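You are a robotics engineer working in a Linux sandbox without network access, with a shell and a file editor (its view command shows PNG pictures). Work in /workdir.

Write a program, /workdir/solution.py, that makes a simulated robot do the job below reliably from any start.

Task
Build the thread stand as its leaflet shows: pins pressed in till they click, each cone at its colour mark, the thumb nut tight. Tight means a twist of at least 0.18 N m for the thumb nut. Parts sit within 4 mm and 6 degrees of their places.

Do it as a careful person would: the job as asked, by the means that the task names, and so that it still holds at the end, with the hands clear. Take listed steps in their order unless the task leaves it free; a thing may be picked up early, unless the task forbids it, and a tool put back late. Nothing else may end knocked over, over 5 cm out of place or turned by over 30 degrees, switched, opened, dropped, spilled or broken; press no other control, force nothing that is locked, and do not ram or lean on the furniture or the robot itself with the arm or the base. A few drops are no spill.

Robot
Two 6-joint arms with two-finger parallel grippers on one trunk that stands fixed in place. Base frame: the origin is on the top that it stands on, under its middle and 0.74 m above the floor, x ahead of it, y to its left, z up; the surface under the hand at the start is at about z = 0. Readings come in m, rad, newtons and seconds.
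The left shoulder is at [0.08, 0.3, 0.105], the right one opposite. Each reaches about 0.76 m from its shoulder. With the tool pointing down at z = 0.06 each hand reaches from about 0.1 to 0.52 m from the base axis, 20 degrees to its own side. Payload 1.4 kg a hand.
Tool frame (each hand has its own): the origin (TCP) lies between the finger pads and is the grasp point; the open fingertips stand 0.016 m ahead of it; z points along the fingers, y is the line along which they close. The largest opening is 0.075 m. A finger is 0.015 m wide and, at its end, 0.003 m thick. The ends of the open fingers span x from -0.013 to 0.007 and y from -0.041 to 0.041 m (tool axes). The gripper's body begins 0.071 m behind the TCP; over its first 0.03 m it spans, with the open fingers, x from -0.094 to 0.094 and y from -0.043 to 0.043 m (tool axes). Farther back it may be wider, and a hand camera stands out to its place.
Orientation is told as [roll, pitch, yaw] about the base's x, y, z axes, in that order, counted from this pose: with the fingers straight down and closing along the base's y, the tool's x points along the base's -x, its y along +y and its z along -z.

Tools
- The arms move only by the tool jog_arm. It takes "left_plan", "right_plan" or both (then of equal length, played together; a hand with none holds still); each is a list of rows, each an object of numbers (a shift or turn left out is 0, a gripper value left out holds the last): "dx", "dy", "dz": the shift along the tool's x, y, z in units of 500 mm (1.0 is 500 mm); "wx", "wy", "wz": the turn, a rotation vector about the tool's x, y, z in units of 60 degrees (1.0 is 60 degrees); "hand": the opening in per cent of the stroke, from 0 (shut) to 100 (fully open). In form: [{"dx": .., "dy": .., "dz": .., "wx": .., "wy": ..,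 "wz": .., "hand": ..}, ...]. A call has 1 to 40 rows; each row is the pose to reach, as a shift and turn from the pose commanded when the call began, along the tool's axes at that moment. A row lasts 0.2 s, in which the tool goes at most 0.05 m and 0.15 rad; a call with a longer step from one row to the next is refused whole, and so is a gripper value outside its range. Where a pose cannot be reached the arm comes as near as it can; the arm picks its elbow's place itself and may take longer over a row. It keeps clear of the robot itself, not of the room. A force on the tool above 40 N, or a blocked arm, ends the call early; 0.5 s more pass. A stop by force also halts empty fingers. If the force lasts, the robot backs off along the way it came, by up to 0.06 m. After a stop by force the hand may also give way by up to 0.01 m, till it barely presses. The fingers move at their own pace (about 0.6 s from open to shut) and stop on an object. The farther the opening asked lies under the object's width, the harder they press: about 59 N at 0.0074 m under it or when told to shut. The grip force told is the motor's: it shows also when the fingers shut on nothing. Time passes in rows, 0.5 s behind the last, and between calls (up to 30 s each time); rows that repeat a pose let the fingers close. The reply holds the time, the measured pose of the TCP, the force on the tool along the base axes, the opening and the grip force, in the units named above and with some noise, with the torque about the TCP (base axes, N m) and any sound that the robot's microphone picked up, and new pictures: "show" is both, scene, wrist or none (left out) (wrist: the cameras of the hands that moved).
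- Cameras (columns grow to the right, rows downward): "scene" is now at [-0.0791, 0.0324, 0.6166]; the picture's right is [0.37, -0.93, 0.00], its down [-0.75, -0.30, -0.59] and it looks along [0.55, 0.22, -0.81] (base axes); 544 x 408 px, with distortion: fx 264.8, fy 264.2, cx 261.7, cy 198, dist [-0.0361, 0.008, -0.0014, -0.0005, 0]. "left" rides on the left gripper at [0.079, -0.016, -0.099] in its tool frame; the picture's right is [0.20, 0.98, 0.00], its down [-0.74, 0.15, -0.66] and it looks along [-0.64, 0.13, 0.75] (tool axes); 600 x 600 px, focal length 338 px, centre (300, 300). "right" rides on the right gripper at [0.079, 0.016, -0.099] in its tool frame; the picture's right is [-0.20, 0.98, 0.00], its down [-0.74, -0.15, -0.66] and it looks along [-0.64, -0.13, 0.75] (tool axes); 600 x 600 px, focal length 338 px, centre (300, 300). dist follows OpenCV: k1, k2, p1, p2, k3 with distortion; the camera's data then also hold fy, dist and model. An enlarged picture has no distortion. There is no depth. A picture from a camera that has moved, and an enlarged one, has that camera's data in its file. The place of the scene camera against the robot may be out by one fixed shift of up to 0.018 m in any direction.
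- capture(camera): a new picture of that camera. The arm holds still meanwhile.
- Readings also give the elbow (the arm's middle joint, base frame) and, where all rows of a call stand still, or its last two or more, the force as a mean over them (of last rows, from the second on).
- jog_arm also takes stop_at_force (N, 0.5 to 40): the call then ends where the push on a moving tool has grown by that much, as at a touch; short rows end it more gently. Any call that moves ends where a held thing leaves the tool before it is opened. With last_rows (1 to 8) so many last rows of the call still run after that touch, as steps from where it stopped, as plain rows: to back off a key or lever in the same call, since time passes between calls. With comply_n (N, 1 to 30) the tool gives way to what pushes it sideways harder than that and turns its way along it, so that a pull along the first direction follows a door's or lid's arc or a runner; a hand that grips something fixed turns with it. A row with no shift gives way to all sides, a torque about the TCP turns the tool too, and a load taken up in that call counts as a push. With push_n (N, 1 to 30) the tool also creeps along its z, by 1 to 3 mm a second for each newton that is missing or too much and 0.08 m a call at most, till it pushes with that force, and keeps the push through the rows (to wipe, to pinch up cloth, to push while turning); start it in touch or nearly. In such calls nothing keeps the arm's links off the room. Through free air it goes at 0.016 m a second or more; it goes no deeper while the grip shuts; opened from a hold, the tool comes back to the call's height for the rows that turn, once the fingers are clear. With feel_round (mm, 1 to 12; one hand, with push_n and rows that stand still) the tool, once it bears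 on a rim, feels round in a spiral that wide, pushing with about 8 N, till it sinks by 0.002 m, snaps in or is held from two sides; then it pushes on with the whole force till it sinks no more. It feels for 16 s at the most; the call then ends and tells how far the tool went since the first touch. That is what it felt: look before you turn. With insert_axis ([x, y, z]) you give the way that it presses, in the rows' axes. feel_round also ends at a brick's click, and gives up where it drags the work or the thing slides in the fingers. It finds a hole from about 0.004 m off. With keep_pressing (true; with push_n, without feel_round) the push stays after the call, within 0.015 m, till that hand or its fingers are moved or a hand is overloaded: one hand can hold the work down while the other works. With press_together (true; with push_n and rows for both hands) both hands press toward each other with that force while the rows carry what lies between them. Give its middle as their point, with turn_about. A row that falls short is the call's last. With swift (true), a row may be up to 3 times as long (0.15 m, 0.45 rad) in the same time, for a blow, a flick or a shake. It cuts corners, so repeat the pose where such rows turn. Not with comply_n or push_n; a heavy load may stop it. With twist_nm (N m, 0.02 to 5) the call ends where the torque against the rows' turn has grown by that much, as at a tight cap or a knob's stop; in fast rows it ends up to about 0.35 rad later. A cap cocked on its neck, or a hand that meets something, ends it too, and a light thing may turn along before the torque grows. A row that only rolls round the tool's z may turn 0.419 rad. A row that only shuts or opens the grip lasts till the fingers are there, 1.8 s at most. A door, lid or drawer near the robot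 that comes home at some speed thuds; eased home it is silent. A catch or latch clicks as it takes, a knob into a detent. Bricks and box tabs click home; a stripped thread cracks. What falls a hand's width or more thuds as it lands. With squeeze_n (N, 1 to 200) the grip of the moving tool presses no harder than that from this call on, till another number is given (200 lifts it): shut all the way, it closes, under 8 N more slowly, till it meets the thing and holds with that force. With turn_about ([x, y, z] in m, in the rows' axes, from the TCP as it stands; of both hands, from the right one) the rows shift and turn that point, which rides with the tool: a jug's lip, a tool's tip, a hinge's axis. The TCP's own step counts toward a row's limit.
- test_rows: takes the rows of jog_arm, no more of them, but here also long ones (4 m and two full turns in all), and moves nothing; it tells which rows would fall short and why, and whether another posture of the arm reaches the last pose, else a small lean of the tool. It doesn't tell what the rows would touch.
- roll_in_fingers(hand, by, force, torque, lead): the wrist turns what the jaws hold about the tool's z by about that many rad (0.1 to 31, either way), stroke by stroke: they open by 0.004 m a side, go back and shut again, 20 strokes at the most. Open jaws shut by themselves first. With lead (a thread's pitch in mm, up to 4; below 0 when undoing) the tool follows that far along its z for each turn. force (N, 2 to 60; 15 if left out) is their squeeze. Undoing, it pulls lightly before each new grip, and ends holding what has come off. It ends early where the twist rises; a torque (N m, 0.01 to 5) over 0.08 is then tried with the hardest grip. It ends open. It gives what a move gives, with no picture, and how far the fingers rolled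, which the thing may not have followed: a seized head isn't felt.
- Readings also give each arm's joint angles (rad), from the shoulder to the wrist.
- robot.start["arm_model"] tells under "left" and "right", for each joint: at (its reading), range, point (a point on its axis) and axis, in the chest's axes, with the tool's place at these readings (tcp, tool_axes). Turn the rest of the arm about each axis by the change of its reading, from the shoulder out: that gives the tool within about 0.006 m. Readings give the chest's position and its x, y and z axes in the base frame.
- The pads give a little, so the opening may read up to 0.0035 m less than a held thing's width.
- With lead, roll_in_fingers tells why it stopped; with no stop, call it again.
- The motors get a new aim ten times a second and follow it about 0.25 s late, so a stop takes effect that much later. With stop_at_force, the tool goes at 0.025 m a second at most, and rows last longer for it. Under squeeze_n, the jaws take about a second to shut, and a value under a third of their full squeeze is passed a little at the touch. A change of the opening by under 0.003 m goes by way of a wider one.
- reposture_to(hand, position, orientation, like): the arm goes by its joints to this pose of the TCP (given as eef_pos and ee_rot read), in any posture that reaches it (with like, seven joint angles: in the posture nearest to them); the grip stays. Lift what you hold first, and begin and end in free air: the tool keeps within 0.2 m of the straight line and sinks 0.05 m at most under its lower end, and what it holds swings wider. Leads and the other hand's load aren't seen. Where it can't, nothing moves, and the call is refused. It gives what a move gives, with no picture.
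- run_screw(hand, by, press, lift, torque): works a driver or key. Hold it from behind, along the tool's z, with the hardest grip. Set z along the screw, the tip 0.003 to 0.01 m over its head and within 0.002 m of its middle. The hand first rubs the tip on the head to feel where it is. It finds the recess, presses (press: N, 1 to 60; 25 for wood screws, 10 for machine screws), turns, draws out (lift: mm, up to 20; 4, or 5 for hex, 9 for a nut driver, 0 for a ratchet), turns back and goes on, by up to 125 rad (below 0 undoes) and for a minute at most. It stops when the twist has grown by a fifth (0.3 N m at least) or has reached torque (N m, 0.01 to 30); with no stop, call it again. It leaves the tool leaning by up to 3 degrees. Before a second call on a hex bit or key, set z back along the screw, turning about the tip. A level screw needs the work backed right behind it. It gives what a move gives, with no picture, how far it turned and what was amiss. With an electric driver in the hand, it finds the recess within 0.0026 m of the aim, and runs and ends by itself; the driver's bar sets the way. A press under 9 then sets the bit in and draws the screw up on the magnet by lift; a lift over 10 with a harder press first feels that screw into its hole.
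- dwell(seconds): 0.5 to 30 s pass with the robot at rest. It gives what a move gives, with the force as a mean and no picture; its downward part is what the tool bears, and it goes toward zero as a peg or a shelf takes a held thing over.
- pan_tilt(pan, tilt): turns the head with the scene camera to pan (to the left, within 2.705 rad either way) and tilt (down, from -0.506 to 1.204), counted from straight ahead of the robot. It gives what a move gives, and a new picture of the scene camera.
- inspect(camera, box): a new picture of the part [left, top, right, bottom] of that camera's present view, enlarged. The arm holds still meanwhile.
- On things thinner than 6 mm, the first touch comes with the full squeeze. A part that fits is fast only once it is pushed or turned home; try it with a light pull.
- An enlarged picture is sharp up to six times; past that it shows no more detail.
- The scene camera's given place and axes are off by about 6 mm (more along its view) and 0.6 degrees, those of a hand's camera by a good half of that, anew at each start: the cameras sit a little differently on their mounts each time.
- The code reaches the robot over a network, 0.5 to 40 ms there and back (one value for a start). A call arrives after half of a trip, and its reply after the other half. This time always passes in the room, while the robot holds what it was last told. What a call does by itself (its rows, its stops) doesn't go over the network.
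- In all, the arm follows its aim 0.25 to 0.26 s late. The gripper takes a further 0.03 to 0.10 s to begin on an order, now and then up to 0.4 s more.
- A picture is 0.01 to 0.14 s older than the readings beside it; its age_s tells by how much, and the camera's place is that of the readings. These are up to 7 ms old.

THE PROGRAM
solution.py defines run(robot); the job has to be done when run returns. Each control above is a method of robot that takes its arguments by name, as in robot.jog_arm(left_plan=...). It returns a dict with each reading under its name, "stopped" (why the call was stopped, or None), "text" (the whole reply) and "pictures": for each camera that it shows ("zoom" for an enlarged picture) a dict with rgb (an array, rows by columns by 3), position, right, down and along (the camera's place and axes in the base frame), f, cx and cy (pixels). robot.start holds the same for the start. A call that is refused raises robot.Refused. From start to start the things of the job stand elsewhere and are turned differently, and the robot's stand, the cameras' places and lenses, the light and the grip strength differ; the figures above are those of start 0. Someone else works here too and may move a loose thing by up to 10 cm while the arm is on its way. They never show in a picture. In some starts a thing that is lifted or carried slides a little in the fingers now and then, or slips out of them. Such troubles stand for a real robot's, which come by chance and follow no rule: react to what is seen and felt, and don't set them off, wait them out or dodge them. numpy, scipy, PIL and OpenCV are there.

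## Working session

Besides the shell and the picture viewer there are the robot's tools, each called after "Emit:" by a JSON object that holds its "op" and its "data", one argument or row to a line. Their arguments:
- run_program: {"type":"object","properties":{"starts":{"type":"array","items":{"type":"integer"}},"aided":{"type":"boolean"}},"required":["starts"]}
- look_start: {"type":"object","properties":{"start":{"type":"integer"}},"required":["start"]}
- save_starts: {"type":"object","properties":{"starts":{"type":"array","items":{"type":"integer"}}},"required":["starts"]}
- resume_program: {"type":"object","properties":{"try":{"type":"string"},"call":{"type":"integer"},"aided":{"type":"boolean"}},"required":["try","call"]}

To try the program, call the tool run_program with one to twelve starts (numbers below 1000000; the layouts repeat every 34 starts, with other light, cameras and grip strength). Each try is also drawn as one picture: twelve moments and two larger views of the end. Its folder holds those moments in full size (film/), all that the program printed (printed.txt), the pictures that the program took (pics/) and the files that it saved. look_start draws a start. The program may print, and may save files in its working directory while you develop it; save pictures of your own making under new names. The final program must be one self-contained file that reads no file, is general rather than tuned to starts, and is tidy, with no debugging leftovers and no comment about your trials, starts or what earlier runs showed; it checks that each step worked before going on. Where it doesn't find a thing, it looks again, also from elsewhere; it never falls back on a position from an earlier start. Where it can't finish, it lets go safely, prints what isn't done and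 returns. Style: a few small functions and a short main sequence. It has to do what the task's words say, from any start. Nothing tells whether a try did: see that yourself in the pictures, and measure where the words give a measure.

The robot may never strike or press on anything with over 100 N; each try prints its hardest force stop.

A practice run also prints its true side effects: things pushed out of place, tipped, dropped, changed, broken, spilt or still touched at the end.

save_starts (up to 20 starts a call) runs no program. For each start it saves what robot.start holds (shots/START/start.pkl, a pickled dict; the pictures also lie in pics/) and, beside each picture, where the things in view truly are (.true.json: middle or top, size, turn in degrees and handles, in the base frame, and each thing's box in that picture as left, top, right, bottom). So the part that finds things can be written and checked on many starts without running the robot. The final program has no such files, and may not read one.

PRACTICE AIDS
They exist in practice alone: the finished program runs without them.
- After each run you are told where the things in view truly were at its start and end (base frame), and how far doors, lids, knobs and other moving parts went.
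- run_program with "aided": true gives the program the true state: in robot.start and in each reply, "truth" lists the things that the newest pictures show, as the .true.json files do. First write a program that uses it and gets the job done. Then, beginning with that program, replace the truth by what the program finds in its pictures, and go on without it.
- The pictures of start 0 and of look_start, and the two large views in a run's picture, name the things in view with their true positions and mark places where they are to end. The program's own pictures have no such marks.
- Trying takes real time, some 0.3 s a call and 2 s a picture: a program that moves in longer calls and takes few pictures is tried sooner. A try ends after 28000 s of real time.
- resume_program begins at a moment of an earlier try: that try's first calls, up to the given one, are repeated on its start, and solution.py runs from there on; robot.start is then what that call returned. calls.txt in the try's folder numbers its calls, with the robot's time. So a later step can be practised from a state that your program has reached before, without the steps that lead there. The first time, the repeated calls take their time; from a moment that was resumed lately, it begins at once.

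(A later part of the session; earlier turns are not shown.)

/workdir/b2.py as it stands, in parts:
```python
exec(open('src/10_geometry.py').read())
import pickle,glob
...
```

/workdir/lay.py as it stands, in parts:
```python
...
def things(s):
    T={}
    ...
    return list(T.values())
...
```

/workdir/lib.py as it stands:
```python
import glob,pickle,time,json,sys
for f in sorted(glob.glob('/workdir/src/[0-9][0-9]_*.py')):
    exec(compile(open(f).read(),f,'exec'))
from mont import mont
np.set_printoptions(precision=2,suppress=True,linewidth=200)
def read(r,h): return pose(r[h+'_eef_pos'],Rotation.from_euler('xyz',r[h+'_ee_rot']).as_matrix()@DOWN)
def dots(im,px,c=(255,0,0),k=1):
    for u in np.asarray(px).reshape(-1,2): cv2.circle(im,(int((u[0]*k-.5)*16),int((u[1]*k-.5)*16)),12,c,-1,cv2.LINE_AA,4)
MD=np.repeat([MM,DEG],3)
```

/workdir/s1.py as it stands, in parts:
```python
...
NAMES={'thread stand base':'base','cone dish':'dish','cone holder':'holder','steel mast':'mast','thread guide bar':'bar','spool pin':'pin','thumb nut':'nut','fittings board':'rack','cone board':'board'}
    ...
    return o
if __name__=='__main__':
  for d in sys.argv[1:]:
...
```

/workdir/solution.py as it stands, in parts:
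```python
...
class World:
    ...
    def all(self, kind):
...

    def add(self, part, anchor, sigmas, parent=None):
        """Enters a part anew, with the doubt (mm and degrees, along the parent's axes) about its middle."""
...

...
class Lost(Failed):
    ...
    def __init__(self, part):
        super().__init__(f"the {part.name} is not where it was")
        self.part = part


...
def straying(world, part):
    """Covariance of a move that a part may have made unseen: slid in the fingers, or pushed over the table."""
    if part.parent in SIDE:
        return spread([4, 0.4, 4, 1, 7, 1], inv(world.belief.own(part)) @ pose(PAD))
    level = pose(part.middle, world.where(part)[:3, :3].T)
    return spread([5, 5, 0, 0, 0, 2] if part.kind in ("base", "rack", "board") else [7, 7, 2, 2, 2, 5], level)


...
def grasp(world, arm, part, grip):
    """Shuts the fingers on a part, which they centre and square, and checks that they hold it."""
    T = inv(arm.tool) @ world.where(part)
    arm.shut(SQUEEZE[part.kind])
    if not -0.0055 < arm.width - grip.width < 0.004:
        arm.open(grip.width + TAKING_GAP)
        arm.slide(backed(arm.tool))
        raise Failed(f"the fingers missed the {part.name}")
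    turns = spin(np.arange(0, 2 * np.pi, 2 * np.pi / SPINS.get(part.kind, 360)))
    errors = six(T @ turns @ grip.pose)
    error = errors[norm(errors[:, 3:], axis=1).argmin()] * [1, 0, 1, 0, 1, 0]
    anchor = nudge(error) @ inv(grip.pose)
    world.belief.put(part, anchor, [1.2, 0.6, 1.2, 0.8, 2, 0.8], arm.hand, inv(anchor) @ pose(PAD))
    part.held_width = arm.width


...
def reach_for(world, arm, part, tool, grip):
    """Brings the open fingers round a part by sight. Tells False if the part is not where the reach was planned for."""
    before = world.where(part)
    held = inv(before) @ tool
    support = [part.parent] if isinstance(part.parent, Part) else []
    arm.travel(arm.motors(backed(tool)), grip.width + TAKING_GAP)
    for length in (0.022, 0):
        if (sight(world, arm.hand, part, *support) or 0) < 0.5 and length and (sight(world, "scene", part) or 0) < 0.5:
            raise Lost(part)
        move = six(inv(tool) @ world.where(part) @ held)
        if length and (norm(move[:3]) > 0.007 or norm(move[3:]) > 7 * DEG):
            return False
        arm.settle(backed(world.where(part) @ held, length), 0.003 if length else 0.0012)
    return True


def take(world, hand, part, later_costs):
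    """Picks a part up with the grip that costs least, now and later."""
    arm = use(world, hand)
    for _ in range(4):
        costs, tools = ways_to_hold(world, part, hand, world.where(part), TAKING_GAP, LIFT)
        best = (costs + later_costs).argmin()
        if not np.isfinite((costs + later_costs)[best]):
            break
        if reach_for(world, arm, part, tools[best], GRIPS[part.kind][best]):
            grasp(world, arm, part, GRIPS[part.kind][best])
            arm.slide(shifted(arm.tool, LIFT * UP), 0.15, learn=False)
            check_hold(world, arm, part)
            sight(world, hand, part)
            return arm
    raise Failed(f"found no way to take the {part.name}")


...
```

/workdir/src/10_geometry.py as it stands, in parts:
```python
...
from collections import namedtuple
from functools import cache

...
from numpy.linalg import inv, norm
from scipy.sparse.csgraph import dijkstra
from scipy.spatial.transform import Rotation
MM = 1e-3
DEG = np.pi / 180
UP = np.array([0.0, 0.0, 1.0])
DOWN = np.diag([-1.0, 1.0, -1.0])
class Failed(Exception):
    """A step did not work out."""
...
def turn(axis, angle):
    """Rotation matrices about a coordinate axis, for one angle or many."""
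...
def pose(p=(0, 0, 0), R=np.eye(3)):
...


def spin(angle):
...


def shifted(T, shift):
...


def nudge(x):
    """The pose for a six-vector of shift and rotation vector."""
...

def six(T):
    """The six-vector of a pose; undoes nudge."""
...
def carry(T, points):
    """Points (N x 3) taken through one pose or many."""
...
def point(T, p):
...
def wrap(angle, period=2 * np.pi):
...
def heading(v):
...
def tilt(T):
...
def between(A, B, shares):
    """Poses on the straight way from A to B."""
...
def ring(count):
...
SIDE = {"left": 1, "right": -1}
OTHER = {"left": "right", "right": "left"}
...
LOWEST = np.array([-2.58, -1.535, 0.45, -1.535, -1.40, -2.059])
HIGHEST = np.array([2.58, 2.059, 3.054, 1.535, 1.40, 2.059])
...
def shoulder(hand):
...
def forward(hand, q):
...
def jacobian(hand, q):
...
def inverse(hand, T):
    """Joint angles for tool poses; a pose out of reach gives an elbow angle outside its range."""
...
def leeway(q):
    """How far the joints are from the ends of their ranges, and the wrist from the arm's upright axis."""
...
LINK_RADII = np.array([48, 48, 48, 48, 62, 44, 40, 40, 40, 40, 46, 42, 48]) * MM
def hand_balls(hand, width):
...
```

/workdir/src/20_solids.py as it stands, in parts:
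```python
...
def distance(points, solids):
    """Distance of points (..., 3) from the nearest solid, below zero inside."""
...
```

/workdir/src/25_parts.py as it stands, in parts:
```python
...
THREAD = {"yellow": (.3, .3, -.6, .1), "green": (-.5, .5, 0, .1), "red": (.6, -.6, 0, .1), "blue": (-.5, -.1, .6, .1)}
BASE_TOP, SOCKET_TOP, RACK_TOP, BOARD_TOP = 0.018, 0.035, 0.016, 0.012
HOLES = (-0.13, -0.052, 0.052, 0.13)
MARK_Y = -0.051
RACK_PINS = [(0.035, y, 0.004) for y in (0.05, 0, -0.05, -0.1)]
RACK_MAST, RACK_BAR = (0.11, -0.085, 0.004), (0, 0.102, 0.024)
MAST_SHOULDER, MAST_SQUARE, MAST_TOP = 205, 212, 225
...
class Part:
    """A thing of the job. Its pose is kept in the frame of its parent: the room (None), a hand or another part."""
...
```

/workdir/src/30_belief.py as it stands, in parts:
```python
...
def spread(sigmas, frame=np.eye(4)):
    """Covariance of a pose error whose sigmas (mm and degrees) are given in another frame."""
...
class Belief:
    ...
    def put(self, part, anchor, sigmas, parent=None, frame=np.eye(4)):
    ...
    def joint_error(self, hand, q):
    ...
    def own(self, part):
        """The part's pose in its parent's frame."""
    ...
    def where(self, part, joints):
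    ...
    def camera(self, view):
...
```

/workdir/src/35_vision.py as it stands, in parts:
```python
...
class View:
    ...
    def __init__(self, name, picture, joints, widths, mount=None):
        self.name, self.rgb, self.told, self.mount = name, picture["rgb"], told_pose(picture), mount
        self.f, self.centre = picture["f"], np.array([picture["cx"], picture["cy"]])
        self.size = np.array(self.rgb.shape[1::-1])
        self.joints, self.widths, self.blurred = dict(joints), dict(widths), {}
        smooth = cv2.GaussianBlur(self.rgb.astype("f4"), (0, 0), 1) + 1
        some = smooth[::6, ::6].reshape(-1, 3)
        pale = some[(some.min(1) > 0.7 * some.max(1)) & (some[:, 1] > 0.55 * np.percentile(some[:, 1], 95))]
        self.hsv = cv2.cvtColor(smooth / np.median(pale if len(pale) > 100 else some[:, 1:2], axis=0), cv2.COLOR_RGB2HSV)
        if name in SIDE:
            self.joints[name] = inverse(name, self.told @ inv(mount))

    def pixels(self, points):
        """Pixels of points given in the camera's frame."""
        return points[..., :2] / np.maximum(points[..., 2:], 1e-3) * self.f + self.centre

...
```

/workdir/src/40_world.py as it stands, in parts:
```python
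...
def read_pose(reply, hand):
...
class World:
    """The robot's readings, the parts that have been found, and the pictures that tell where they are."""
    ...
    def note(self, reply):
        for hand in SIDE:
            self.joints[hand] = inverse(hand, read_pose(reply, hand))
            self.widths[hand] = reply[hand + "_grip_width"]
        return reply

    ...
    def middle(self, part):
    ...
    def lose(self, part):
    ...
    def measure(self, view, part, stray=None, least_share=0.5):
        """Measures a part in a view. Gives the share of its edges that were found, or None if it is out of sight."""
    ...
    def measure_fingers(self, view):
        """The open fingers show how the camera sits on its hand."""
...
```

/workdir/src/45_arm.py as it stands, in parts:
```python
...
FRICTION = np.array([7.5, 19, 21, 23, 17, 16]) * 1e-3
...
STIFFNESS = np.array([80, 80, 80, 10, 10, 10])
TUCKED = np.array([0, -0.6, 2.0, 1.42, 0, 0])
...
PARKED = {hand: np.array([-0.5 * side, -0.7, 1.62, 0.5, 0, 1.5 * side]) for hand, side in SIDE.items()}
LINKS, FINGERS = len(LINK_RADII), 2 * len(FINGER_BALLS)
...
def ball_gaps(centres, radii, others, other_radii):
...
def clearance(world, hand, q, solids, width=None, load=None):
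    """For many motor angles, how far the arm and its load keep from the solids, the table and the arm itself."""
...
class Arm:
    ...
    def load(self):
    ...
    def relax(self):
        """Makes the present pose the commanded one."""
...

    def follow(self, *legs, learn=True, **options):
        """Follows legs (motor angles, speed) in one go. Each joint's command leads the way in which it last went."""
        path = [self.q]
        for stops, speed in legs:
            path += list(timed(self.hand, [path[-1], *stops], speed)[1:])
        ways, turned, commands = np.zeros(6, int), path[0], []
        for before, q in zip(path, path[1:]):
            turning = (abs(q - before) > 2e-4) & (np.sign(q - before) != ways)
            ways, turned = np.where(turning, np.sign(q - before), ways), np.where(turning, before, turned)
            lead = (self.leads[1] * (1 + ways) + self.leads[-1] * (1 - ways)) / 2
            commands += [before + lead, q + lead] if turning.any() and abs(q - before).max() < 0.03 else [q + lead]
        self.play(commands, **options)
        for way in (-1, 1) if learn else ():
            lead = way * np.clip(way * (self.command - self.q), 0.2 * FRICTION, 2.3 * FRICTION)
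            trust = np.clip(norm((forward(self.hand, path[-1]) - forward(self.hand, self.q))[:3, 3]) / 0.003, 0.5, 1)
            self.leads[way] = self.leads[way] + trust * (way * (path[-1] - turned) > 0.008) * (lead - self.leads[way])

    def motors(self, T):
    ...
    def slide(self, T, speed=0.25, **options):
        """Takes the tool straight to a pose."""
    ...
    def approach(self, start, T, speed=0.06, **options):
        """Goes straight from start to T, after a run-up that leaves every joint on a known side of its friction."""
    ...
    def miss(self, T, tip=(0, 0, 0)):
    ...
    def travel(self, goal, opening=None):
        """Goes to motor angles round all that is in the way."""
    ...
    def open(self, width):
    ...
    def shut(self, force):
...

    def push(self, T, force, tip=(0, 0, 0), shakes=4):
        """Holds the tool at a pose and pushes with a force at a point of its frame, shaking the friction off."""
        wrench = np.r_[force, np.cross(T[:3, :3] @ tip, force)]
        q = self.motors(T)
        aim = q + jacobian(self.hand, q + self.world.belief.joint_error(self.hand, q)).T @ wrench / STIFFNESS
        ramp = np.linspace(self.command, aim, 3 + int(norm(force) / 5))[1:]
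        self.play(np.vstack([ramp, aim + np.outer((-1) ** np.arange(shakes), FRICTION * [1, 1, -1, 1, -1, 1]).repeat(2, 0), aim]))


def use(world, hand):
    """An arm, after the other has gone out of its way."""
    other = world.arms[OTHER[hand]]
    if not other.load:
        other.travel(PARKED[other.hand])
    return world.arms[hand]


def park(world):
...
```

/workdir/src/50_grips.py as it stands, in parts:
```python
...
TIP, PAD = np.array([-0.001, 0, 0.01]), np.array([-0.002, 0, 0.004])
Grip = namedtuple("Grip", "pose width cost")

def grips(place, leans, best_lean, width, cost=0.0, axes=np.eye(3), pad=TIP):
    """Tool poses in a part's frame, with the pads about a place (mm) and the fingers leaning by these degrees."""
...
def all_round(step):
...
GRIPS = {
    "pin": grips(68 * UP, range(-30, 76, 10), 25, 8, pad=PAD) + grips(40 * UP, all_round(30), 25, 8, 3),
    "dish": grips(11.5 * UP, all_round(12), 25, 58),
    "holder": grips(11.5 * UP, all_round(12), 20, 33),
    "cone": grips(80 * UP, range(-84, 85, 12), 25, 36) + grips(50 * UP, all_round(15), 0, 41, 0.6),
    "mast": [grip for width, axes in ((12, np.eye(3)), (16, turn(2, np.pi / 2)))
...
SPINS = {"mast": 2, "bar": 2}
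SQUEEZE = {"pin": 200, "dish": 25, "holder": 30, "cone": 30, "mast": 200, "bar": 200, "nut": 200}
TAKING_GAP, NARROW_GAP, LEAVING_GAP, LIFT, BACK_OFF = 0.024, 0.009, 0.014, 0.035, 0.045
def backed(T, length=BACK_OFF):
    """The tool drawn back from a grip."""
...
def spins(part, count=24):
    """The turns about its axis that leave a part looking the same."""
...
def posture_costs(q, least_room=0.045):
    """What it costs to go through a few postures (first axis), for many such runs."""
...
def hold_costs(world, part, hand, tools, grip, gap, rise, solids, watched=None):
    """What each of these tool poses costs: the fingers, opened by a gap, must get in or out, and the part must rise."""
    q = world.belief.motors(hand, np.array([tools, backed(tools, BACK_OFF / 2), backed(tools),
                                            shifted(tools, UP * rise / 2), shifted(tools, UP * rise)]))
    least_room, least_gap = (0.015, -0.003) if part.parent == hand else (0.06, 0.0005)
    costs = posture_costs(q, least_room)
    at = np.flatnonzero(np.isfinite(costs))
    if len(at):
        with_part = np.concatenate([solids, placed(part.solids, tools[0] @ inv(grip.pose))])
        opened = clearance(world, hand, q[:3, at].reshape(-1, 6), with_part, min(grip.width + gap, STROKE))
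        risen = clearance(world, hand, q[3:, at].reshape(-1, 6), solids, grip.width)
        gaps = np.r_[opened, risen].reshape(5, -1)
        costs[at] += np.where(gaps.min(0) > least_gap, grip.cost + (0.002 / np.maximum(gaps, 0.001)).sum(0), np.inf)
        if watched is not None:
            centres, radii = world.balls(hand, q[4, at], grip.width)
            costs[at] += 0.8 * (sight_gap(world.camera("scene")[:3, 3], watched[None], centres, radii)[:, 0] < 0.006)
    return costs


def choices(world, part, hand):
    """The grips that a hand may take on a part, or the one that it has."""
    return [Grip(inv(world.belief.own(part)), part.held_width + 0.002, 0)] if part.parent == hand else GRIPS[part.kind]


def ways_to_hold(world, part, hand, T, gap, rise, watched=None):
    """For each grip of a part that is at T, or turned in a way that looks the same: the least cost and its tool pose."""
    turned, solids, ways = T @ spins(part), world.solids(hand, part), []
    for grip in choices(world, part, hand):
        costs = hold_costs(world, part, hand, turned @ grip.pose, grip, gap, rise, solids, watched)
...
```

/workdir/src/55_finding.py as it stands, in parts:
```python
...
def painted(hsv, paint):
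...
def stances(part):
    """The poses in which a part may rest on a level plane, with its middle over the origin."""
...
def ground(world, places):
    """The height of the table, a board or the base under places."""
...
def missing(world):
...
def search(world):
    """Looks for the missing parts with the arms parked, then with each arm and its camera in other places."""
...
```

```bash
cd /workdir && python3 - <<'E'
s=open('src/35_vision.py').read()
a=s.index('        smooth = cv2.GaussianBlur(self.rgb');b=s.index('        if name in SIDE:\n            self.joints')
s=s[:a]+s[b:]
s=s.replace('''    def pixels(self, points):''','''    @cached_property
    def hsv(self):
        """Hue, saturation and brightness, with the pale table as white."""
        smooth = cv2.GaussianBlur(self.rgb.astype("f4"), (0, 0), 1) + 1
        some = smooth[::6, ::6].reshape(-1, 3)
        pale = some[(some.min(1) > 0.7 * some.max(1)) & (some[:, 1] > 0.55 * np.percentile(some[:, 1], 95))]
        return cv2.cvtColor(smooth / np.median(pale if len(pale) > 100 else some[:, 1:2], axis=0), cv2.COLOR_RGB2HSV)

    def pixels(self, points):''')
open('src/35_vision.py','w').write(s)
s=open('src/10_geometry.py').read()
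s=s.replace("from functools import cache","from functools import cache, cached_property")
open('src/10_geometry.py','w').write(s)
s=open('src/45_arm.py').read()
a=s.index('    def push(self');b=s.index('def use(')
s=s[:a]+'''    def withdraw(self, gap):
        """Opens the fingers by a gap and draws them back."""
        self.relax()
        self.open(self.width + 0.002 + gap)
        path = self.world.belief.motors(self.hand, between(self.tool, backed(self.tool), np.linspace(0, 1, 7)))
        self.follow((np.clip(path, LOWEST, HIGHEST), 0.2), learn=False)

    def bend(self, q, force, tip):
        """How far the commands must lead for a force at a point of the tool's frame."""
        true = q + self.world.belief.joint_error(self.hand, q)
        return jacobian(self.hand, true).T @ np.r_[force, np.cross(forward(self.hand, true)[:3, :3] @ tip, force)] / STIFFNESS

    def push(self, T, force, tip, shakes=4):
        """Holds the tool at a pose and pushes with a force at a point of its frame, shaking the friction off."""
        aim = self.motors(T) + self.bend(self.motors(T), force, tip)
        shaking = np.outer((-1) ** np.arange(shakes), FRICTION * [1, 1, -1, 1, -1, 1]).repeat(2, axis=0)
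        self.play(np.vstack([np.linspace(self.command, aim, 3 + int(norm(force) / 5))[1:], aim + shaking, aim]))


'''+s[b:]
s=s.replace("def follow(self, *legs, learn=True, **options):","def follow(self, *legs, learn=True, force=np.zeros(3), **options):")
s=s.replace("self.leads[-1] * (1 - ways)) / 2\n","self.leads[-1] * (1 - ways)) / 2 + self.bend(q, force, TIP)\n")
open('src/45_arm.py','w').write(s)
E
cat > src/60_handling.py <<'E'
# ---------------------------------------------------------------- taking parts

def lost(world, part):
    """Strikes a part from those that are known, and gives the failure to raise."""
    if part.parent in SIDE:
        world.add(part, world.where(part), [20] * 6)
    world.lose(part)
    return Failed(f"the {part.name} is not where it was")


def straying(world, part):
    """Covariance of a move that a part may have made unseen: slid in the fingers, or pushed over the table."""
    if part.parent in SIDE:
        return spread([4, 0.4, 4, 1, 7, 1], inv(world.belief.own(part)) @ pose(PAD))
    level = pose(part.middle, world.where(part)[:3, :3].T)
    return None if part.fitted else spread([7, 7, 3, 3, 3, 5] if part.kind in GRIPS else [5, 5, 0, 0, 0, 2], level)


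def stack(part):
    """A part after those that carry it."""
    return stack(part.parent) + [part] if isinstance(part, Part) else []


def sight(world, camera, part, beside=None, place=None, radius=None):
    """Measures a part, one beside it and those that carry them in a new picture. Gives the shares of their edges found."""
    view = world.look(camera, world.middle(part) if place is None else place, radius or part.size + 0.035)
    return {each: world.measure(view, each, straying(world, each)) for each in stack(beside) + stack(part)}


def seen(world, hand, part):
    return any((sight(world, camera, part)[part] or 0) >= 0.5 for camera in (hand, "scene"))


def grasp(world, arm, part, grip, gap):
    """Shuts the fingers on a part, which they centre and square, and checks that they hold it."""
    T = inv(arm.tool) @ world.where(part)
    arm.shut(SQUEEZE[part.kind])
    if not -0.0055 < arm.width - grip.width < 0.004:
        arm.withdraw(gap + max(grip.width - arm.width, 0))
        raise Failed(f"the fingers missed the {part.name}")
    turns = spins(part, 360)
    errors = six(T @ turns @ grip.pose)
    anchor = nudge(errors[norm(errors[:, 3:], axis=1).argmin()] * [1, 0, 1, 0, 1, 0]) @ inv(grip.pose)
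    world.belief.put(part, anchor, [1.5, 0.6, 1.5, 0.8, 2, 0.8], arm.hand, inv(anchor) @ pose(PAD))
    part.held_width, part.fitted = arm.width, False


def check_hold(world, arm, part):
    if arm.width < min(part.held_width - 0.003, 0.7 * part.held_width):
        raise lost(world, part)


def reach_for(world, arm, part, tool, opening):
    """Brings the open fingers round a part by sight. Tells False if the part is not where the reach was planned for."""
    held = inv(world.where(part)) @ tool
    arm.travel(arm.motors(backed(tool)), opening)
    for _ in range(3):
        if not seen(world, arm.hand, part):
            raise Failed(f"the {part.name} can't be seen") if part.parent in SIDE else lost(world, part)
        goal = world.where(part) @ held
        move = six(inv(tool) @ goal)
        if part.parent not in SIDE and (norm(move[:3]) > 0.008 or norm(move[3:]) > 8 * DEG):
            return False
        arm.approach(backed(goal, 0.038), backed(goal, 0.02), 0.1)
        if seen(world, arm.hand, part) and norm(arm.miss(backed(world.where(part) @ held, 0.02))) < 0.008:
            arm.slide(world.where(part) @ held, 0.08, learn=False)
            if norm(arm.miss(world.where(part) @ held)) < 0.0035:
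                return True
        arm.slide(backed(goal))
    raise Failed(f"the fingers don't get round the {part.name}")


def lift_of(world, part):
    """How far a part must rise to be free, as it may sit on a pin or the mast, or in the socket."""
    low = world.where(part)[:3, 3]
    tops = [point(world.where(spike), 2 * spike.middle) for spike in world.all("pin") + world.all("mast") if spike.fitted]
    tops.append(point(world.where(world.base), SOCKET_TOP * UP))
    return max([LIFT] + [top[2] - low[2] + 0.02 for top in tops if norm((top - low)[:2]) < 0.015])


def ways_to_take(world, part, hand):
    """For each grip: the cost of taking a part with it, the tool's pose, and the gap that the open fingers leave."""
    if part.parent in SIDE:
        return np.array([0 if part.parent == hand else np.inf]), None, None
    ways = [ways_to_hold(world, part, hand, world.where(part), gap, lift_of(world, part)) for gap in (TAKING_GAP, NARROW_GAP)]
    narrow = ways[1][0] + 2 < ways[0][0]
    return (np.where(narrow, ways[1][0] + 2, ways[0][0]), np.where(narrow[:, None, None], ways[1][1], ways[0][1]),
            np.where(narrow, NARROW_GAP, TAKING_GAP))


def take(world, hand, part, later_costs):
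    """Picks a part up with the grip that costs least, now and later."""
    arm = use(world, hand)
    for _ in range(4):
        if part.parent == hand:
            return
        costs, tools, gaps = ways_to_take(world, part, hand)
        best = (costs + later_costs).argmin()
        grip, rise = GRIPS[part.kind][best], lift_of(world, part)
        if not np.isfinite((costs + later_costs)[best]):
            break
        if reach_for(world, arm, part, tools[best], grip.width + gaps[best]):
            grasp(world, arm, part, grip, gaps[best])
            arm.slide(shifted(arm.tool, rise * UP), 0.15, learn=False)
            check_hold(world, arm, part)
            sight(world, hand, part)
            return
    raise Failed(f"found no way to take the {part.name}")


# ---------------------------------------------------------------- changing the grip: by the table, or from hand to hand

def resting_places(world, part, hand, wanted):
    """Free places for a part, from which a hand can take it with a wanted grip, each with the cost of that."""
    spots = np.random.default_rng(0).permutation(np.mgrid[0.1:0.39:0.02, -0.6:0.61:0.02, 0:1].reshape(3, -1).T)
    spots[:, 2] = ground(world, spots)
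    level = (ground(world, spots[:, None] + (part.size + 0.012) * ring(12)) == spots[:, 2:]).all(1)
    room = distance(spots + 0.005 * UP, world.solids(part, *world.all("rack"), *world.all("board")))
    far = norm((spots[:, None] - [shoulder(hand), shoulder(OTHER[hand])])[..., :2], axis=-1)
    merit = np.minimum(room, 0.11) - 0.3 * abs(far - 0.36).mean(1) - 9 * (~level | (room < part.size + 0.02) | (far[:, 0] > 0.58))
    picked = []
    while len(picked) < 8 and merit.max() > -1:
        picked.append(spots[merit.argmax()])
        merit[norm(spots - picked[-1], axis=1) < 0.09] = -9
    flat = [T for T in stances(part) if tilt(T) < 0.1 or abs(tilt(T) - 1.65) < 0.15]
    for poses in ([shifted(flat[0], spot) for spot in picked], [shifted(T, spot) for T in flat[1::len(flat) // 7 + 1] for spot in picked[:4]]):
        yield [(retaking_cost(world, part, T, wanted), T) for T in poses]


def retaking_cost(world, part, T, wanted):
    return min((ways_to_hold(world, part, hand, T, TAKING_GAP, LIFT, anew=True)[0] + wanted[hand]).min()
               if np.isfinite(wanted[hand]).any() else np.inf for hand in SIDE)


def ways_to_put(world, part, hand, places):
    """For each grip: the least cost of putting a part at one of some places, and the tool's pose."""
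    costs, tools = zip(*(ways_to_hold(world, part, hand, T, LEAVING_GAP, LIFT) for _, T in places))
    costs = np.array(costs) + [[cost] for cost, _ in places]
    return costs.min(0), np.array(tools)[costs.argmin(0), np.arange(costs.shape[1])]


def put_down(world, arm, part, places):
    costs, tools = ways_to_put(world, part, arm.hand, places)
    if not np.isfinite(costs[0]):
        raise Failed(f"found no place for the {part.name}")
    place = tools[0] @ world.belief.own(part)
    arm.travel(arm.motors(shifted(tools[0], LIFT * UP)))
    check_hold(world, arm, part)
    sight(world, arm.hand, part)
    sight(world, "scene", part)
    tool = place @ inv(world.belief.own(part))
    arm.approach(shifted(tool, 0.03 * UP), shifted(tool, 0.014 * UP), 0.1)
    arm.slide(shifted(tool, -0.003 * UP), 0.06, learn=False)
    check_hold(world, arm, part)
    world.add(part, place, [4, 4, 1, 1, 1, 5])
    arm.withdraw(LEAVING_GAP)
    if not seen(world, arm.hand, part):
        raise lost(world, part)


def by_table(world, part, hand, wanted):
    """Puts a part where it can be taken with a wanted grip. Tells False if there is no such way."""
    for places in resting_places(world, part, hand, wanted):
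        places = [place for place in places if np.isfinite(place[0])]
        costs = ways_to_put(world, part, hand, places)[0] if places else np.inf
        if np.isfinite(costs + ways_to_take(world, part, hand)[0]).any():
            take(world, hand, part, costs)
            put_down(world, world.arms[hand], part, places)
            return True
    return False


def meetings(world, part, hand, wanted):
    """For each grip of the giving hand, the ways to hand a part over: cost, its pose, the taker's grip and tool."""
    random, other = np.random.default_rng(0), OTHER[hand]
    poses = nudge(random.normal([0.26, 0, 0.26, 0, 0, 0], [0.05, 0.07, 0.05, 0.9, 0.9, 0], (3000, 6)))
    poses = poses @ spin(random.uniform(-np.pi, np.pi, 3000)) @ pose(-part.middle)
    points = carry(poses, part.balls[:, :3])
    poses = poses[np.minimum(distance(points, world.solids(part)), points[..., 2]).min(1) > 0.06]

    def costs_of(side, held):
        return posture_costs(inverse(side, np.array([poses @ held, backed(poses @ held)])), 0.2)

    def balls_of(side, held, width):
        balls = hand_balls(side, width)
        return carry(held, balls[:, :3]), balls[:, 3]

    takers = [(GRIPS[part.kind][k], held, wanted[k] + costs_of(other, held) + 0.4 * tilt(poses) ** 2)
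              for k in np.argsort(wanted)[:10] if np.isfinite(wanted[k]) for held in spins(part, 8) @ GRIPS[part.kind][k].pose]
    for grip in choices(world, part, hand):
        giving, giver, ways = costs_of(hand, grip.pose), balls_of(hand, grip.pose, grip.width + LEAVING_GAP / 2), []
        for taking, held, costs in takers:
            gap = min(ball_gaps(*giver, *balls_of(other, held, taking.width + more)) for more in (0, TAKING_GAP))
            ways += [(giving[m] + costs[m] + 0.012 / gap, poses[m], taking, held) for m in np.argsort(giving + costs)[:3]
                     if gap > 0.005 and np.isfinite(giving[m] + costs[m])]
        yield sorted(ways, key=lambda way: way[0])


def by_hand(world, part, hand, wanted):
    """Passes a part to the other hand, which takes it with a wanted grip. Tells False if there is no such way."""
    giver, taker = world.arms[hand], world.arms[OTHER[hand]]
    costs = np.array([ways[0][0] if ways else np.inf for ways in meetings(world, part, hand, wanted[taker.hand])])
    if not np.isfinite(costs + ways_to_take(world, part, hand)[0]).any():
        return False
    take(world, hand, part, costs)
    for _, T, grip, held in next(meetings(world, part, hand, wanted[taker.hand])):
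        q = {hand: giver.motors(T @ inv(world.belief.own(part))), taker.hand: taker.motors(T @ held)}
        (ours, our_radii), (theirs, their_radii) = (world.balls(side, q[side]) for side in q)
        apart = min(ball_gaps(ours[:LINKS], LINK_RADII, theirs, their_radii), ball_gaps(theirs[:LINKS], LINK_RADII, ours, our_radii))
        if min(apart, *(clearance(world, side, q[side][None], world.solids(side, part))[0] for side in q)) > 0.025:
            giver.travel(q[hand])
            check_hold(world, giver, part)
            sight(world, hand, part)
            reach_for(world, taker, part, world.where(part) @ held, grip.width + TAKING_GAP)
            grasp(world, taker, part, grip, TAKING_GAP)
            giver.withdraw(LEAVING_GAP)
            check_hold(world, taker, part)
            sight(world, taker.hand, part)
            return True
    raise Failed(f"found no place to hand the {part.name} over")


E
cat > src/70_fitting.py <<'E'
# ---------------------------------------------------------------- fitting parts

# The leaflet's steps: what carries each part, and the heights (mm) on that at which it sits and first meets it.
STEPS = {"pin": ("base", 7, 18), "dish": ("pin", 11, 96), "holder": ("pin", 14, 96), "cone": ("pin", 14, 96),
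         "mast": ("base", 5, 35), "bar": ("mast", MAST_SHOULDER, MAST_TOP), "nut": ("mast", MAST_SHOULDER + 8, MAST_TOP)}
HOVER = 0.028


class Seat:
    """The place of one part on the stand."""

    def __init__(self, world, kind, support, x=0.0, colour=None):
        self.world, self.support, self.name = world, support, Part(kind, colour).name
        self.local, self.depth = pose((x, 0, STEPS[kind][1] * MM)), (STEPS[kind][2] - STEPS[kind][1]) * MM
        self.let_go_at = 0.008 if kind == "holder" else 0.0

    def at(self, height=0.0):
        return self.world.where(self.support) @ self.local @ pose(height * UP)

    def offset(self, part):
        return (inv(self.at()) @ self.world.where(part))[:3, 3]

    def holds(self, part):
        T = inv(self.at()) @ self.world.where(part)
        turned = abs(wrap(heading(T[:3, 0]), np.pi)) if part.kind in SPINS else 0
        return norm(point(T, part.middle) - part.middle) < 0.004 and max(tilt(T), turned) < 5 * DEG

    @property
    def filled(self):
        return any(part.fitted and part.name == self.name and norm(self.offset(part)) < 0.02 for part in self.world.parts)

    def ways(self, part, hand, anew=False):
        """For each grip: the cost of fitting a part with it, and the tool's pose when it lets go."""
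        if part.kind == "nut":
            return ways_to_turn(self.world, part, hand, self.at(0.006), self.depth + 0.012, anew)[:2]
        return ways_to_hold(self.world, part, hand, self.at(self.let_go_at), LEAVING_GAP, self.depth - self.let_go_at + 0.02,
                            self.at(self.depth)[:3, 3], anew)


class Fitting:
    """Takes a held part to its seat."""

    def __init__(self, world, part, seat):
        self.world, self.part, self.seat, self.arm = world, part, seat, use(world, part.parent)
        costs, tools = seat.ways(part, self.arm.hand)
        if not np.isfinite(costs[0]):
            raise Failed(f"the {part.name} can't be fitted as it is held")
        self.turned = pose(R=(inv(seat.at()) @ tools[0] @ world.belief.own(part))[:3, :3])
        self.aside = np.zeros(3)

    def tool_at(self, height):
        return shifted(self.seat.at(height), self.aside) @ self.turned @ inv(self.world.belief.own(self.part))

    @property
    def height(self):
        return self.seat.offset(self.part)[2]

    def look(self, *cameras):
        """Measures the part and its seat together."""
        check_hold(self.world, self.arm, self.part)
        place = self.seat.at(self.seat.depth)[:3, 3]
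        shares = [sight(self.world, camera, self.part, self.seat.support, place, 0.075) for camera in cameras]
        on_base = [each[self.world.base] for each in shares if each[self.world.base] is not None]
        if len(on_base) > 1 and max(on_base) < 0.4:
            raise lost(self.world, self.world.base)

    def push(self, force):
        self.arm.push(self.tool_at(self.height - 0.001), -force * UP, self.world.belief.own(self.part)[:3, 3])

    def hover(self):
        heights = self.seat.depth + np.linspace(HOVER, 0.016, 5)
        q = self.world.belief.motors(self.arm.hand, np.array([self.tool_at(height) for height in heights]))
        self.arm.travel(self.arm.motors(self.tool_at(heights[np.minimum(leeway(q), 0.04).argmax()])))
        self.look(self.arm.hand, "scene")

    def aim(self, deeper):
        """Lines the part up just over its seat, then comes down the same way, and deeper."""
        arm, depth = self.arm, self.seat.depth
        for _ in range(3):
            arm.approach(self.tool_at(depth + 0.018), self.tool_at(depth + 0.007))
            self.look(arm.hand, "scene")
            if norm(arm.miss(self.tool_at(depth + 0.007), self.world.belief.own(self.part)[:3, 3])[:2]) < 0.0025:
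                break
        arm.approach(self.tool_at(depth + 0.014), self.tool_at(depth - deeper), learn=False)

    def enter(self):
        """Gets the part started on its seat; after a miss it tries a little to one side or another."""
        for aside in np.vstack([np.zeros((2, 3)), 0.0012 * ring(4), 0.0024 * ring(6)]):
            self.aside = aside
            self.aim(0.009)
            if self.height > self.seat.depth - 0.007:
                self.push(3)
            self.look(self.arm.hand)
            if self.height < self.seat.depth - 0.0055 and norm(self.seat.offset(self.part)[:2]) < 0.005:
                self.aside = np.zeros(3)
                return
            self.arm.slide(shifted(self.arm.tool, 0.018 * UP), 0.1, learn=False)
        raise Failed(f"the {self.part.name} doesn't go on")

    def lower(self):
        """Takes the part down as far as it goes, and a pin on till it clicks."""
        self.arm.heard = ""
        self.arm.slide(self.tool_at(self.seat.let_go_at - 0.001), 0.12, learn=False)
        for force in (3, 8, 12, 16, 20) if self.part.kind in ("pin", "mast") else (3, 6):
            if "snap" in self.arm.heard if self.part.kind == "pin" else self.height < self.seat.let_go_at + 0.002:
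                return
            self.push(force)
        if self.part.kind == "pin" and "snap" not in self.arm.heard:
            raise Failed("the pin doesn't click")

    def let_go(self):
        """Leaves the part, and checks that it sits in its place."""
        world, part, seat = self.world, self.part, self.seat
        world.add(part, seat.local @ self.turned, [1, 1, 3, 1.5, 1.5, 2], seat.support)
        self.arm.withdraw(LEAVING_GAP)
        if not seen(world, self.arm.hand, part):
            raise lost(world, part)
        if not seat.holds(part):
            raise Failed(f"the {part.name} doesn't sit in its place")
        part.fitted = True


def ways_to_turn(world, nut, hand, T, rise, anew=False):
    """For each grip on the nut: the cost, the tool's pose where the longest clockwise stroke begins, and its angle."""
    turned, solids, ways = T @ spins(nut, 36)[::-1], world.solids(hand, nut), []
    for grip in choices(world, nut, hand, anew):
        costs = hold_costs(world, nut, hand, turned @ grip.pose, grip, LEAVING_GAP, rise, solids)
        counts = np.isfinite(np.cumsum([np.roll(costs, -k)[:19] for k in range(36)], axis=1)).sum(1)
        sweep = (counts.max() - 1) * 10 * DEG
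        ways.append((grip.cost + 6 / sweep if sweep > 0.5 else np.inf, turned[counts.argmax()] @ grip.pose, sweep))
    return [np.array(column) for column in zip(*ways)]


def screw_on(fitting):
    raise Failed("todo")


def fit(world, part, seat):
    fitting = Fitting(world, part, seat)
    fitting.hover()
    if part.kind == "nut":
        screw_on(fitting)
    else:
        fitting.enter()
        fitting.lower()
    fitting.let_go()


E
cat > src/80_main.py <<'E'
# ---------------------------------------------------------------- the job

ANY_GRIP = {hand: np.zeros(1) for hand in SIDE}


def get_ready(world):
    """Finds everything, and shows the base to both hands' cameras, which tells how the arms' readings are off."""
    for hand, arm in world.arms.items():
        world.measure_fingers(world.view(hand, world.pictures[hand]))
        arm.relax()
        raised = pose(arm.tool[:3, 3] + 0.05 * UP, turn(1, -0.2) @ arm.tool[:3, :3])
        arm.follow(([world.belief.motors(hand, raised), TUCKED, PARKED[hand]], 0.8), learn=False)
    search(world)
    if world.base not in world.parts:
        raise Failed("the base is nowhere to be seen")
    for hand, side in SIDE.items():
        use(world, hand).travel(TUCKED + [heading(world.middle(world.base) - shoulder(hand)) - 0.4 * side, 0, 0, 0, 0, 0])
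        view = world.look(hand)
        world.measure_fingers(view)
        for slab in [world.base] + world.all("rack") + world.all("board"):
            world.measure(view, slab)


def read_marks(world):
    """The colour of the mark beside each of the base's holes."""
    park(world)
    view = world.look("scene", world.middle(world.base), 0.18)
    world.measure(view, world.base, straying(world, world.base))
    T = inv(world.belief.camera(view)) @ world.where(world.base)
    patch = np.mgrid[-0.016:0.017:0.004, -0.007:0.008:0.002, 0:1].reshape(3, -1).T
    shares = [[painted(view.colours(view.pixels(carry(T, patch + (x, MARK_Y, BASE_TOP)))), colour).mean() for colour in THREAD]
              for x in HOLES]
    holes, colours = linear_sum_assignment(shares, maximize=True)
    if np.sort(np.array(shares)[holes, colours])[1] < 0.2:
        raise Failed("the colour marks can't be read")
    return [list(THREAD)[k] for k in colours]


def seats_for(world, kind):
    """The seats of a step, those first that lie farthest from the arm that is nearest to its parts."""
    supports = [part for part in world.all(STEPS[kind][0]) if part.fitted or part is world.base]
    supports.sort(key=lambda support: world.belief.own(support)[0, 3])
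    colours = read_marks(world) if kind == "cone" else [None] * len(supports)
    seats = [Seat(world, kind, support, x, colour) for support, colour in zip(supports, colours)
             for x in (HOLES if kind == "pin" else [0])]
    hand = "left" if sum(world.middle(part)[1] for part in world.all(kind)) > 0 else "right"
    return sorted(seats, key=lambda seat: -norm(seat.at()[:3, 3] - shoulder(hand)))


def change_grip(world, taking, wanted):
    """Brings one of some parts a step nearer to a wanted grip; taking has the costs for each part and hand."""
    for part, hand in sorted(taking, key=lambda key: taking[key].min()):
        means = (by_hand, by_table) if part.kind in ("pin", "mast", "bar") else (by_table, by_hand)
        if np.isfinite(taking[part, hand]).any() and any(way(world, part, hand, wanted) for way in means):
            return
    raise Failed(f"found no way to bring the {part.name}")


def advance(world, seat):
    """Does the next thing toward filling a seat: clears the base, changes the grip on a part, or fits one."""
    loose = [part for part in world.parts if part.kind in GRIPS and not part.fitted]
    first = [part for part in loose if part.parent in SIDE] or [part for part in loose if ground(world, world.middle(part)) == BASE_TOP]
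    parts = first[:1] or [part for part in loose if part.name == seat.name]
    if not parts:
        raise Failed(f"no {seat.name} is to be seen")
    taking = {(part, hand): ways_to_take(world, part, hand)[0] for part in parts for hand in SIDE}
    if parts[0].name != seat.name:
        return change_grip(world, taking, ANY_GRIP)
    fitting = {hand: seat.ways(parts[0], hand)[0] for hand in SIDE}
    part, hand = min(taking, key=lambda key: (taking[key] + fitting[key[1]]).min())
    if not np.isfinite(taking[part, hand] + fitting[hand]).any():
        return change_grip(world, taking, {hand: seat.ways(part, hand, anew=True)[0] for hand in SIDE})
    take(world, hand, part, fitting[hand])
    fit(world, part, seat)


def get_clear(world):
    """Frees the hands from what they were at: a held part rises, and empty fingers open and draw back."""
    for arm in world.arms.values():
        with suppress(Failed):
            if arm.load:
                check_hold(world, arm, arm.load)
                if lift_of(world, arm.load) > LIFT or world.where(arm.load)[2, 3] < LIFT:
                    arm.slide(shifted(arm.tool, lift_of(world, arm.load) * UP), 0.12, learn=False)
        with suppress(Failed):
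            if not arm.load and clearance(world, arm.hand, arm.q[None], world.solids(arm.hand))[0] < 0.008:
                arm.withdraw(LEAVING_GAP)


def do_step(world, kind):
    seats, troubles = seats_for(world, kind), 0
    for _ in range(8 + 4 * len(seats)):
        try:
            search(world)
            advance(world, seats[0])
        except Failed as trouble:
            print(f"Trouble with the {seats[0].name}: {trouble}.")
            get_clear(world)
            troubles += 1
            if troubles % 3 == 0:
                seats.append(seats.pop(0))
        seats = [seat for seat in seats if not seat.filled]
        if not seats:
            return
    raise Failed(f"the {seats[0].name} could not be fitted")


def stand_back(world):
    """Puts down what the hands still hold, and parks them."""
    for arm in world.arms.values():
        with suppress(Failed):
            if arm.load:
                by_table(world, arm.load, arm.hand, ANY_GRIP)
    with suppress(Failed):
        park(world)


def run(robot):
    world = World(robot)
    try:
        get_ready(world)
        for kind in STEPS:
            do_step(world, kind)
    except Failed as trouble:
        print(f"Giving up: {trouble}.")
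    stand_back(world)
    undone = [part.name for kind in STEPS for part in world.kit if part.kind == kind and not part.fitted]
    print("Not fitted: " + ", ".join(undone) + "." if undone else "The thread stand is built.")
E
python3 - <<'E'
s=open('/workdir/src/10_geometry.py').read()
s=s.replace("from functools","from contextlib import suppress\nfrom functools").replace("from scipy.sparse","from scipy.optimize import linear_sum_assignment\nfrom scipy.sparse")
open('/workdir/src/10_geometry.py','w').write(s)
s=open('/workdir/src/50_grips.py').read()
s=s.replace('''def choices(world, part, hand):
    """The grips that a hand may take on a part, or the one that it has."""
    return [Grip(inv(world.belief.own(part)), part.held_width + 0.002, 0)] if part.parent == hand else GRIPS[part.kind]''','''def choices(world, part, hand, anew=False):
    """The grip that a hand has on a part, or those with which it may take it anew."""
    if part.parent == hand and not anew:
        return [Grip(inv(world.belief.own(part)), part.held_width + 0.002, 0, True)]
    return GRIPS[part.kind]''').replace("rise, watched=None):\n    \"\"\"For each","rise, watched=None, anew=False):\n    \"\"\"For each").replace("for grip in choices(world, part, hand):","for grip in choices(world, part, hand, anew):")
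s=s.replace('"pose width cost")','"pose width cost taken", defaults=[False])').replace("if part.parent == hand else (0.06","if grip.taken else (0.06")
s=s.replace("12), 25, 36) + grips(50 * UP, all_round(15), 0, 41, 0.6)","12), 25, 40) + grips(50 * UP, all_round(15), 0, 44, 0.6)")
open('/workdir/src/50_grips.py','w').write(s)
E
cat > mock.py <<'E'
# kinematic stand-in for the robot: checks planning on the true layouts
import lib,lay,copy,traceback,io,contextlib
from lib import *
from s1 import NAMES
class Mock:
    class Refused(Exception): pass
    def __init__(s,n):
        s.start=pickle.load(open(f'shots/{n}/start.pkl','rb'));s.T={h:read_pose(s.start,h) for h in SIDE};s.w={h:.075 for h in SIDE};s.t=0;s.want=0
    def rep(s):
        r=dict(stopped=None,heard='snap')
        for h in SIDE: r[h+'_eef_pos']=s.T[h][:3,3];r[h+'_ee_rot']=Rotation.from_matrix(s.T[h][:3,:3]@DOWN).as_euler('xyz');r[h+'_grip_width']=s.w[h]
        return r
    def reposture_to(s,**k): return s.rep()
    def jog_arm(s,**k):
        for h in SIDE:
            for r in k.get(h+'_plan',[])[-1:]:
                s.t+=.5+.2*len(k[h+'_plan']);s.T[h]=s.T[h]@nudge(np.array([r.get(a,0) for a in('dx','dy','dz','wx','wy','wz')])*np.repeat([.5,60*DEG],3))
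                if 'hand' in r: s.w[h]=r['hand']*.00075 or s.want-.002
        return s.rep()
def truth(n):
    T={(t['name'],tuple(t['centre'])):t for t in lay.things(n)}
    for f in glob.glob(f'runs/*_start{n}/out.pkl'):
        o=pickle.load(open(f,'rb'))
        for t in o.get('truth',[]) if isinstance(o,dict) else []:
            if not any(k[0]==t['name'] and norm(np.subtract(k[1],t['centre']))<.02 for k in T): T[t['name'],tuple(t['centre'])]=t
    return list(T.values())
def setup(n):
    R=Mock(n);W=World(R);T=truth(n);rng=np.random.default_rng(n);nm=lambda t:NAMES.get(t['name'],t['name'].replace('thread ',''))
    m=[t for t in T if nm(t)=='mast'][0]['centre'];ry=m[1]+.085;rx=m[0]-.11;e=[.1]*6;K=lambda k:[p for p in W.kit if p.name==k and p not in W.parts][0]
    rack=W.add(K('rack'),pose((rx,ry,0)),e);W.add(K('board'),pose((rx,ry+.65,0)),e)
    b=[t for t in T if nm(t)=='base'][0];W.add(W.base,pose([*b['centre'][:2],0],turn(2,b['yaw']*DEG))@pose((0,.008,0)),e)
    for p in RACK_PINS: W.add(K('pin'),pose(p),e,rack)
    W.add(K('mast'),pose(RACK_MAST,turn(2,np.pi/2)),e,rack);W.add(K('bar'),pose(RACK_BAR),e,rack)
    for t in T:
        if nm(t).split()[-1] in('cone','dish','holder','nut'):
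            p=K(nm(t));Rm=turn(2,t['yaw']*DEG)@turn(0,t['tilt']*DEG*SIGN)
            W.add(p,pose(t['centre'],Rm)@pose(-p.middle),e)
    for p in missing(W):
        for k in range(999):
            c=np.array([rx,ry+.65,0])+rng.normal(size=3)*[.025,.025,0] if p.kind=='nut' else np.array([rng.uniform(.15,.5),ry+rng.uniform(-.2,.2),0]) if p.kind=='holder' else np.array([rng.uniform(.3,.52),ry+rng.uniform(.6,.85),0])
            c[2]=ground(W,c)
            if distance(c+.008*UP,W.solids(*W.all('board'),rack))>.035 and (ground(W,c+.02*ring(8))==c[2]).all(): break
        W.add(p,pose(c),e)
    for h,a in W.arms.items(): R.T[h]=forward(h,PARKED[h]);W.note(R.rep());a.command=a.q.copy();a.leads={1:0*FRICTION,-1:0*FRICTION}
    return R,W
SIGN=1
def play(n):
    R,W=setup(n);ev=[]
    lib.sight=lambda w,c,p,b=None,*a:{e:1. for e in stack(b)+stack(p)}
    lib.read_marks=lambda w:list(THREAD);lib.screw_on=lambda f:(f.enter(),f.lower(),ev.append('sweep%.0f'%(ways_to_turn(W,f.part,f.arm.hand,f.seat.at(),.01)[2][0]/DEG)))
    def g(w,a,p,grip,gap): R.want=grip.width;ev.append(a.hand[0].upper()+(p.colour[0] if p.colour else p.kind[0]).lower()+'%.0f'%(np.arctan2(-grip.pose[2,0],-grip.pose[2,2])/DEG)+'n'*bool(gap<.01));return grasp(w,a,p,grip,gap)
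    lib.grasp=g;lib.put_down=lambda *a:(put_down(*a),ev.append('PUT'));lib.by_hand=lambda *a:by_hand(*a) and not ev.append('HAND')
    t0=time.time();out=io.StringIO()
    for k in STEPS:
        try:
            with contextlib.redirect_stdout(out): do_step(W,k)
        except Failed as e: ev.append('GIVEUP');break
    print(n,'%.0f/%.0fs'%(time.time()-t0,R.t),' '.join(ev),list(dict.fromkeys(l[17:] for l in out.getvalue().splitlines())) or '',flush=True);return W
if __name__=='__main__':
    FRICTION*=1e-3
    for n in sys.argv[1:]:
        try: play(int(n))
        except Exception: print(n,traceback.format_exc()[-700:])
E
export OMP_NUM_THREADS=1 OPENBLAS_NUM_THREADS=1; echo 2 0 | xargs -P2 -n1 python3 mock.py
```

```text
2 22/629s Rp40 Rp30 Rp30 Rp40 Rd36 Ld24 Ld36 Ld36 Lh12 Lh12 Rh12 Rh-0 Lb36 Lr36 Lg36 Ly24 Rm48 Rb48 Ln45 sweep100 
0 24/675s Lp30 Lp30 Rp40 Rp40 Ld24 Ld36 Ld36 Ld24 Lh12 Lh-24 Rh-36 Rh-0 PUT Lh12 Lb72 Lr48 Lg36 Ly24 Rm60 Lb32 Ln45 sweep80 
```

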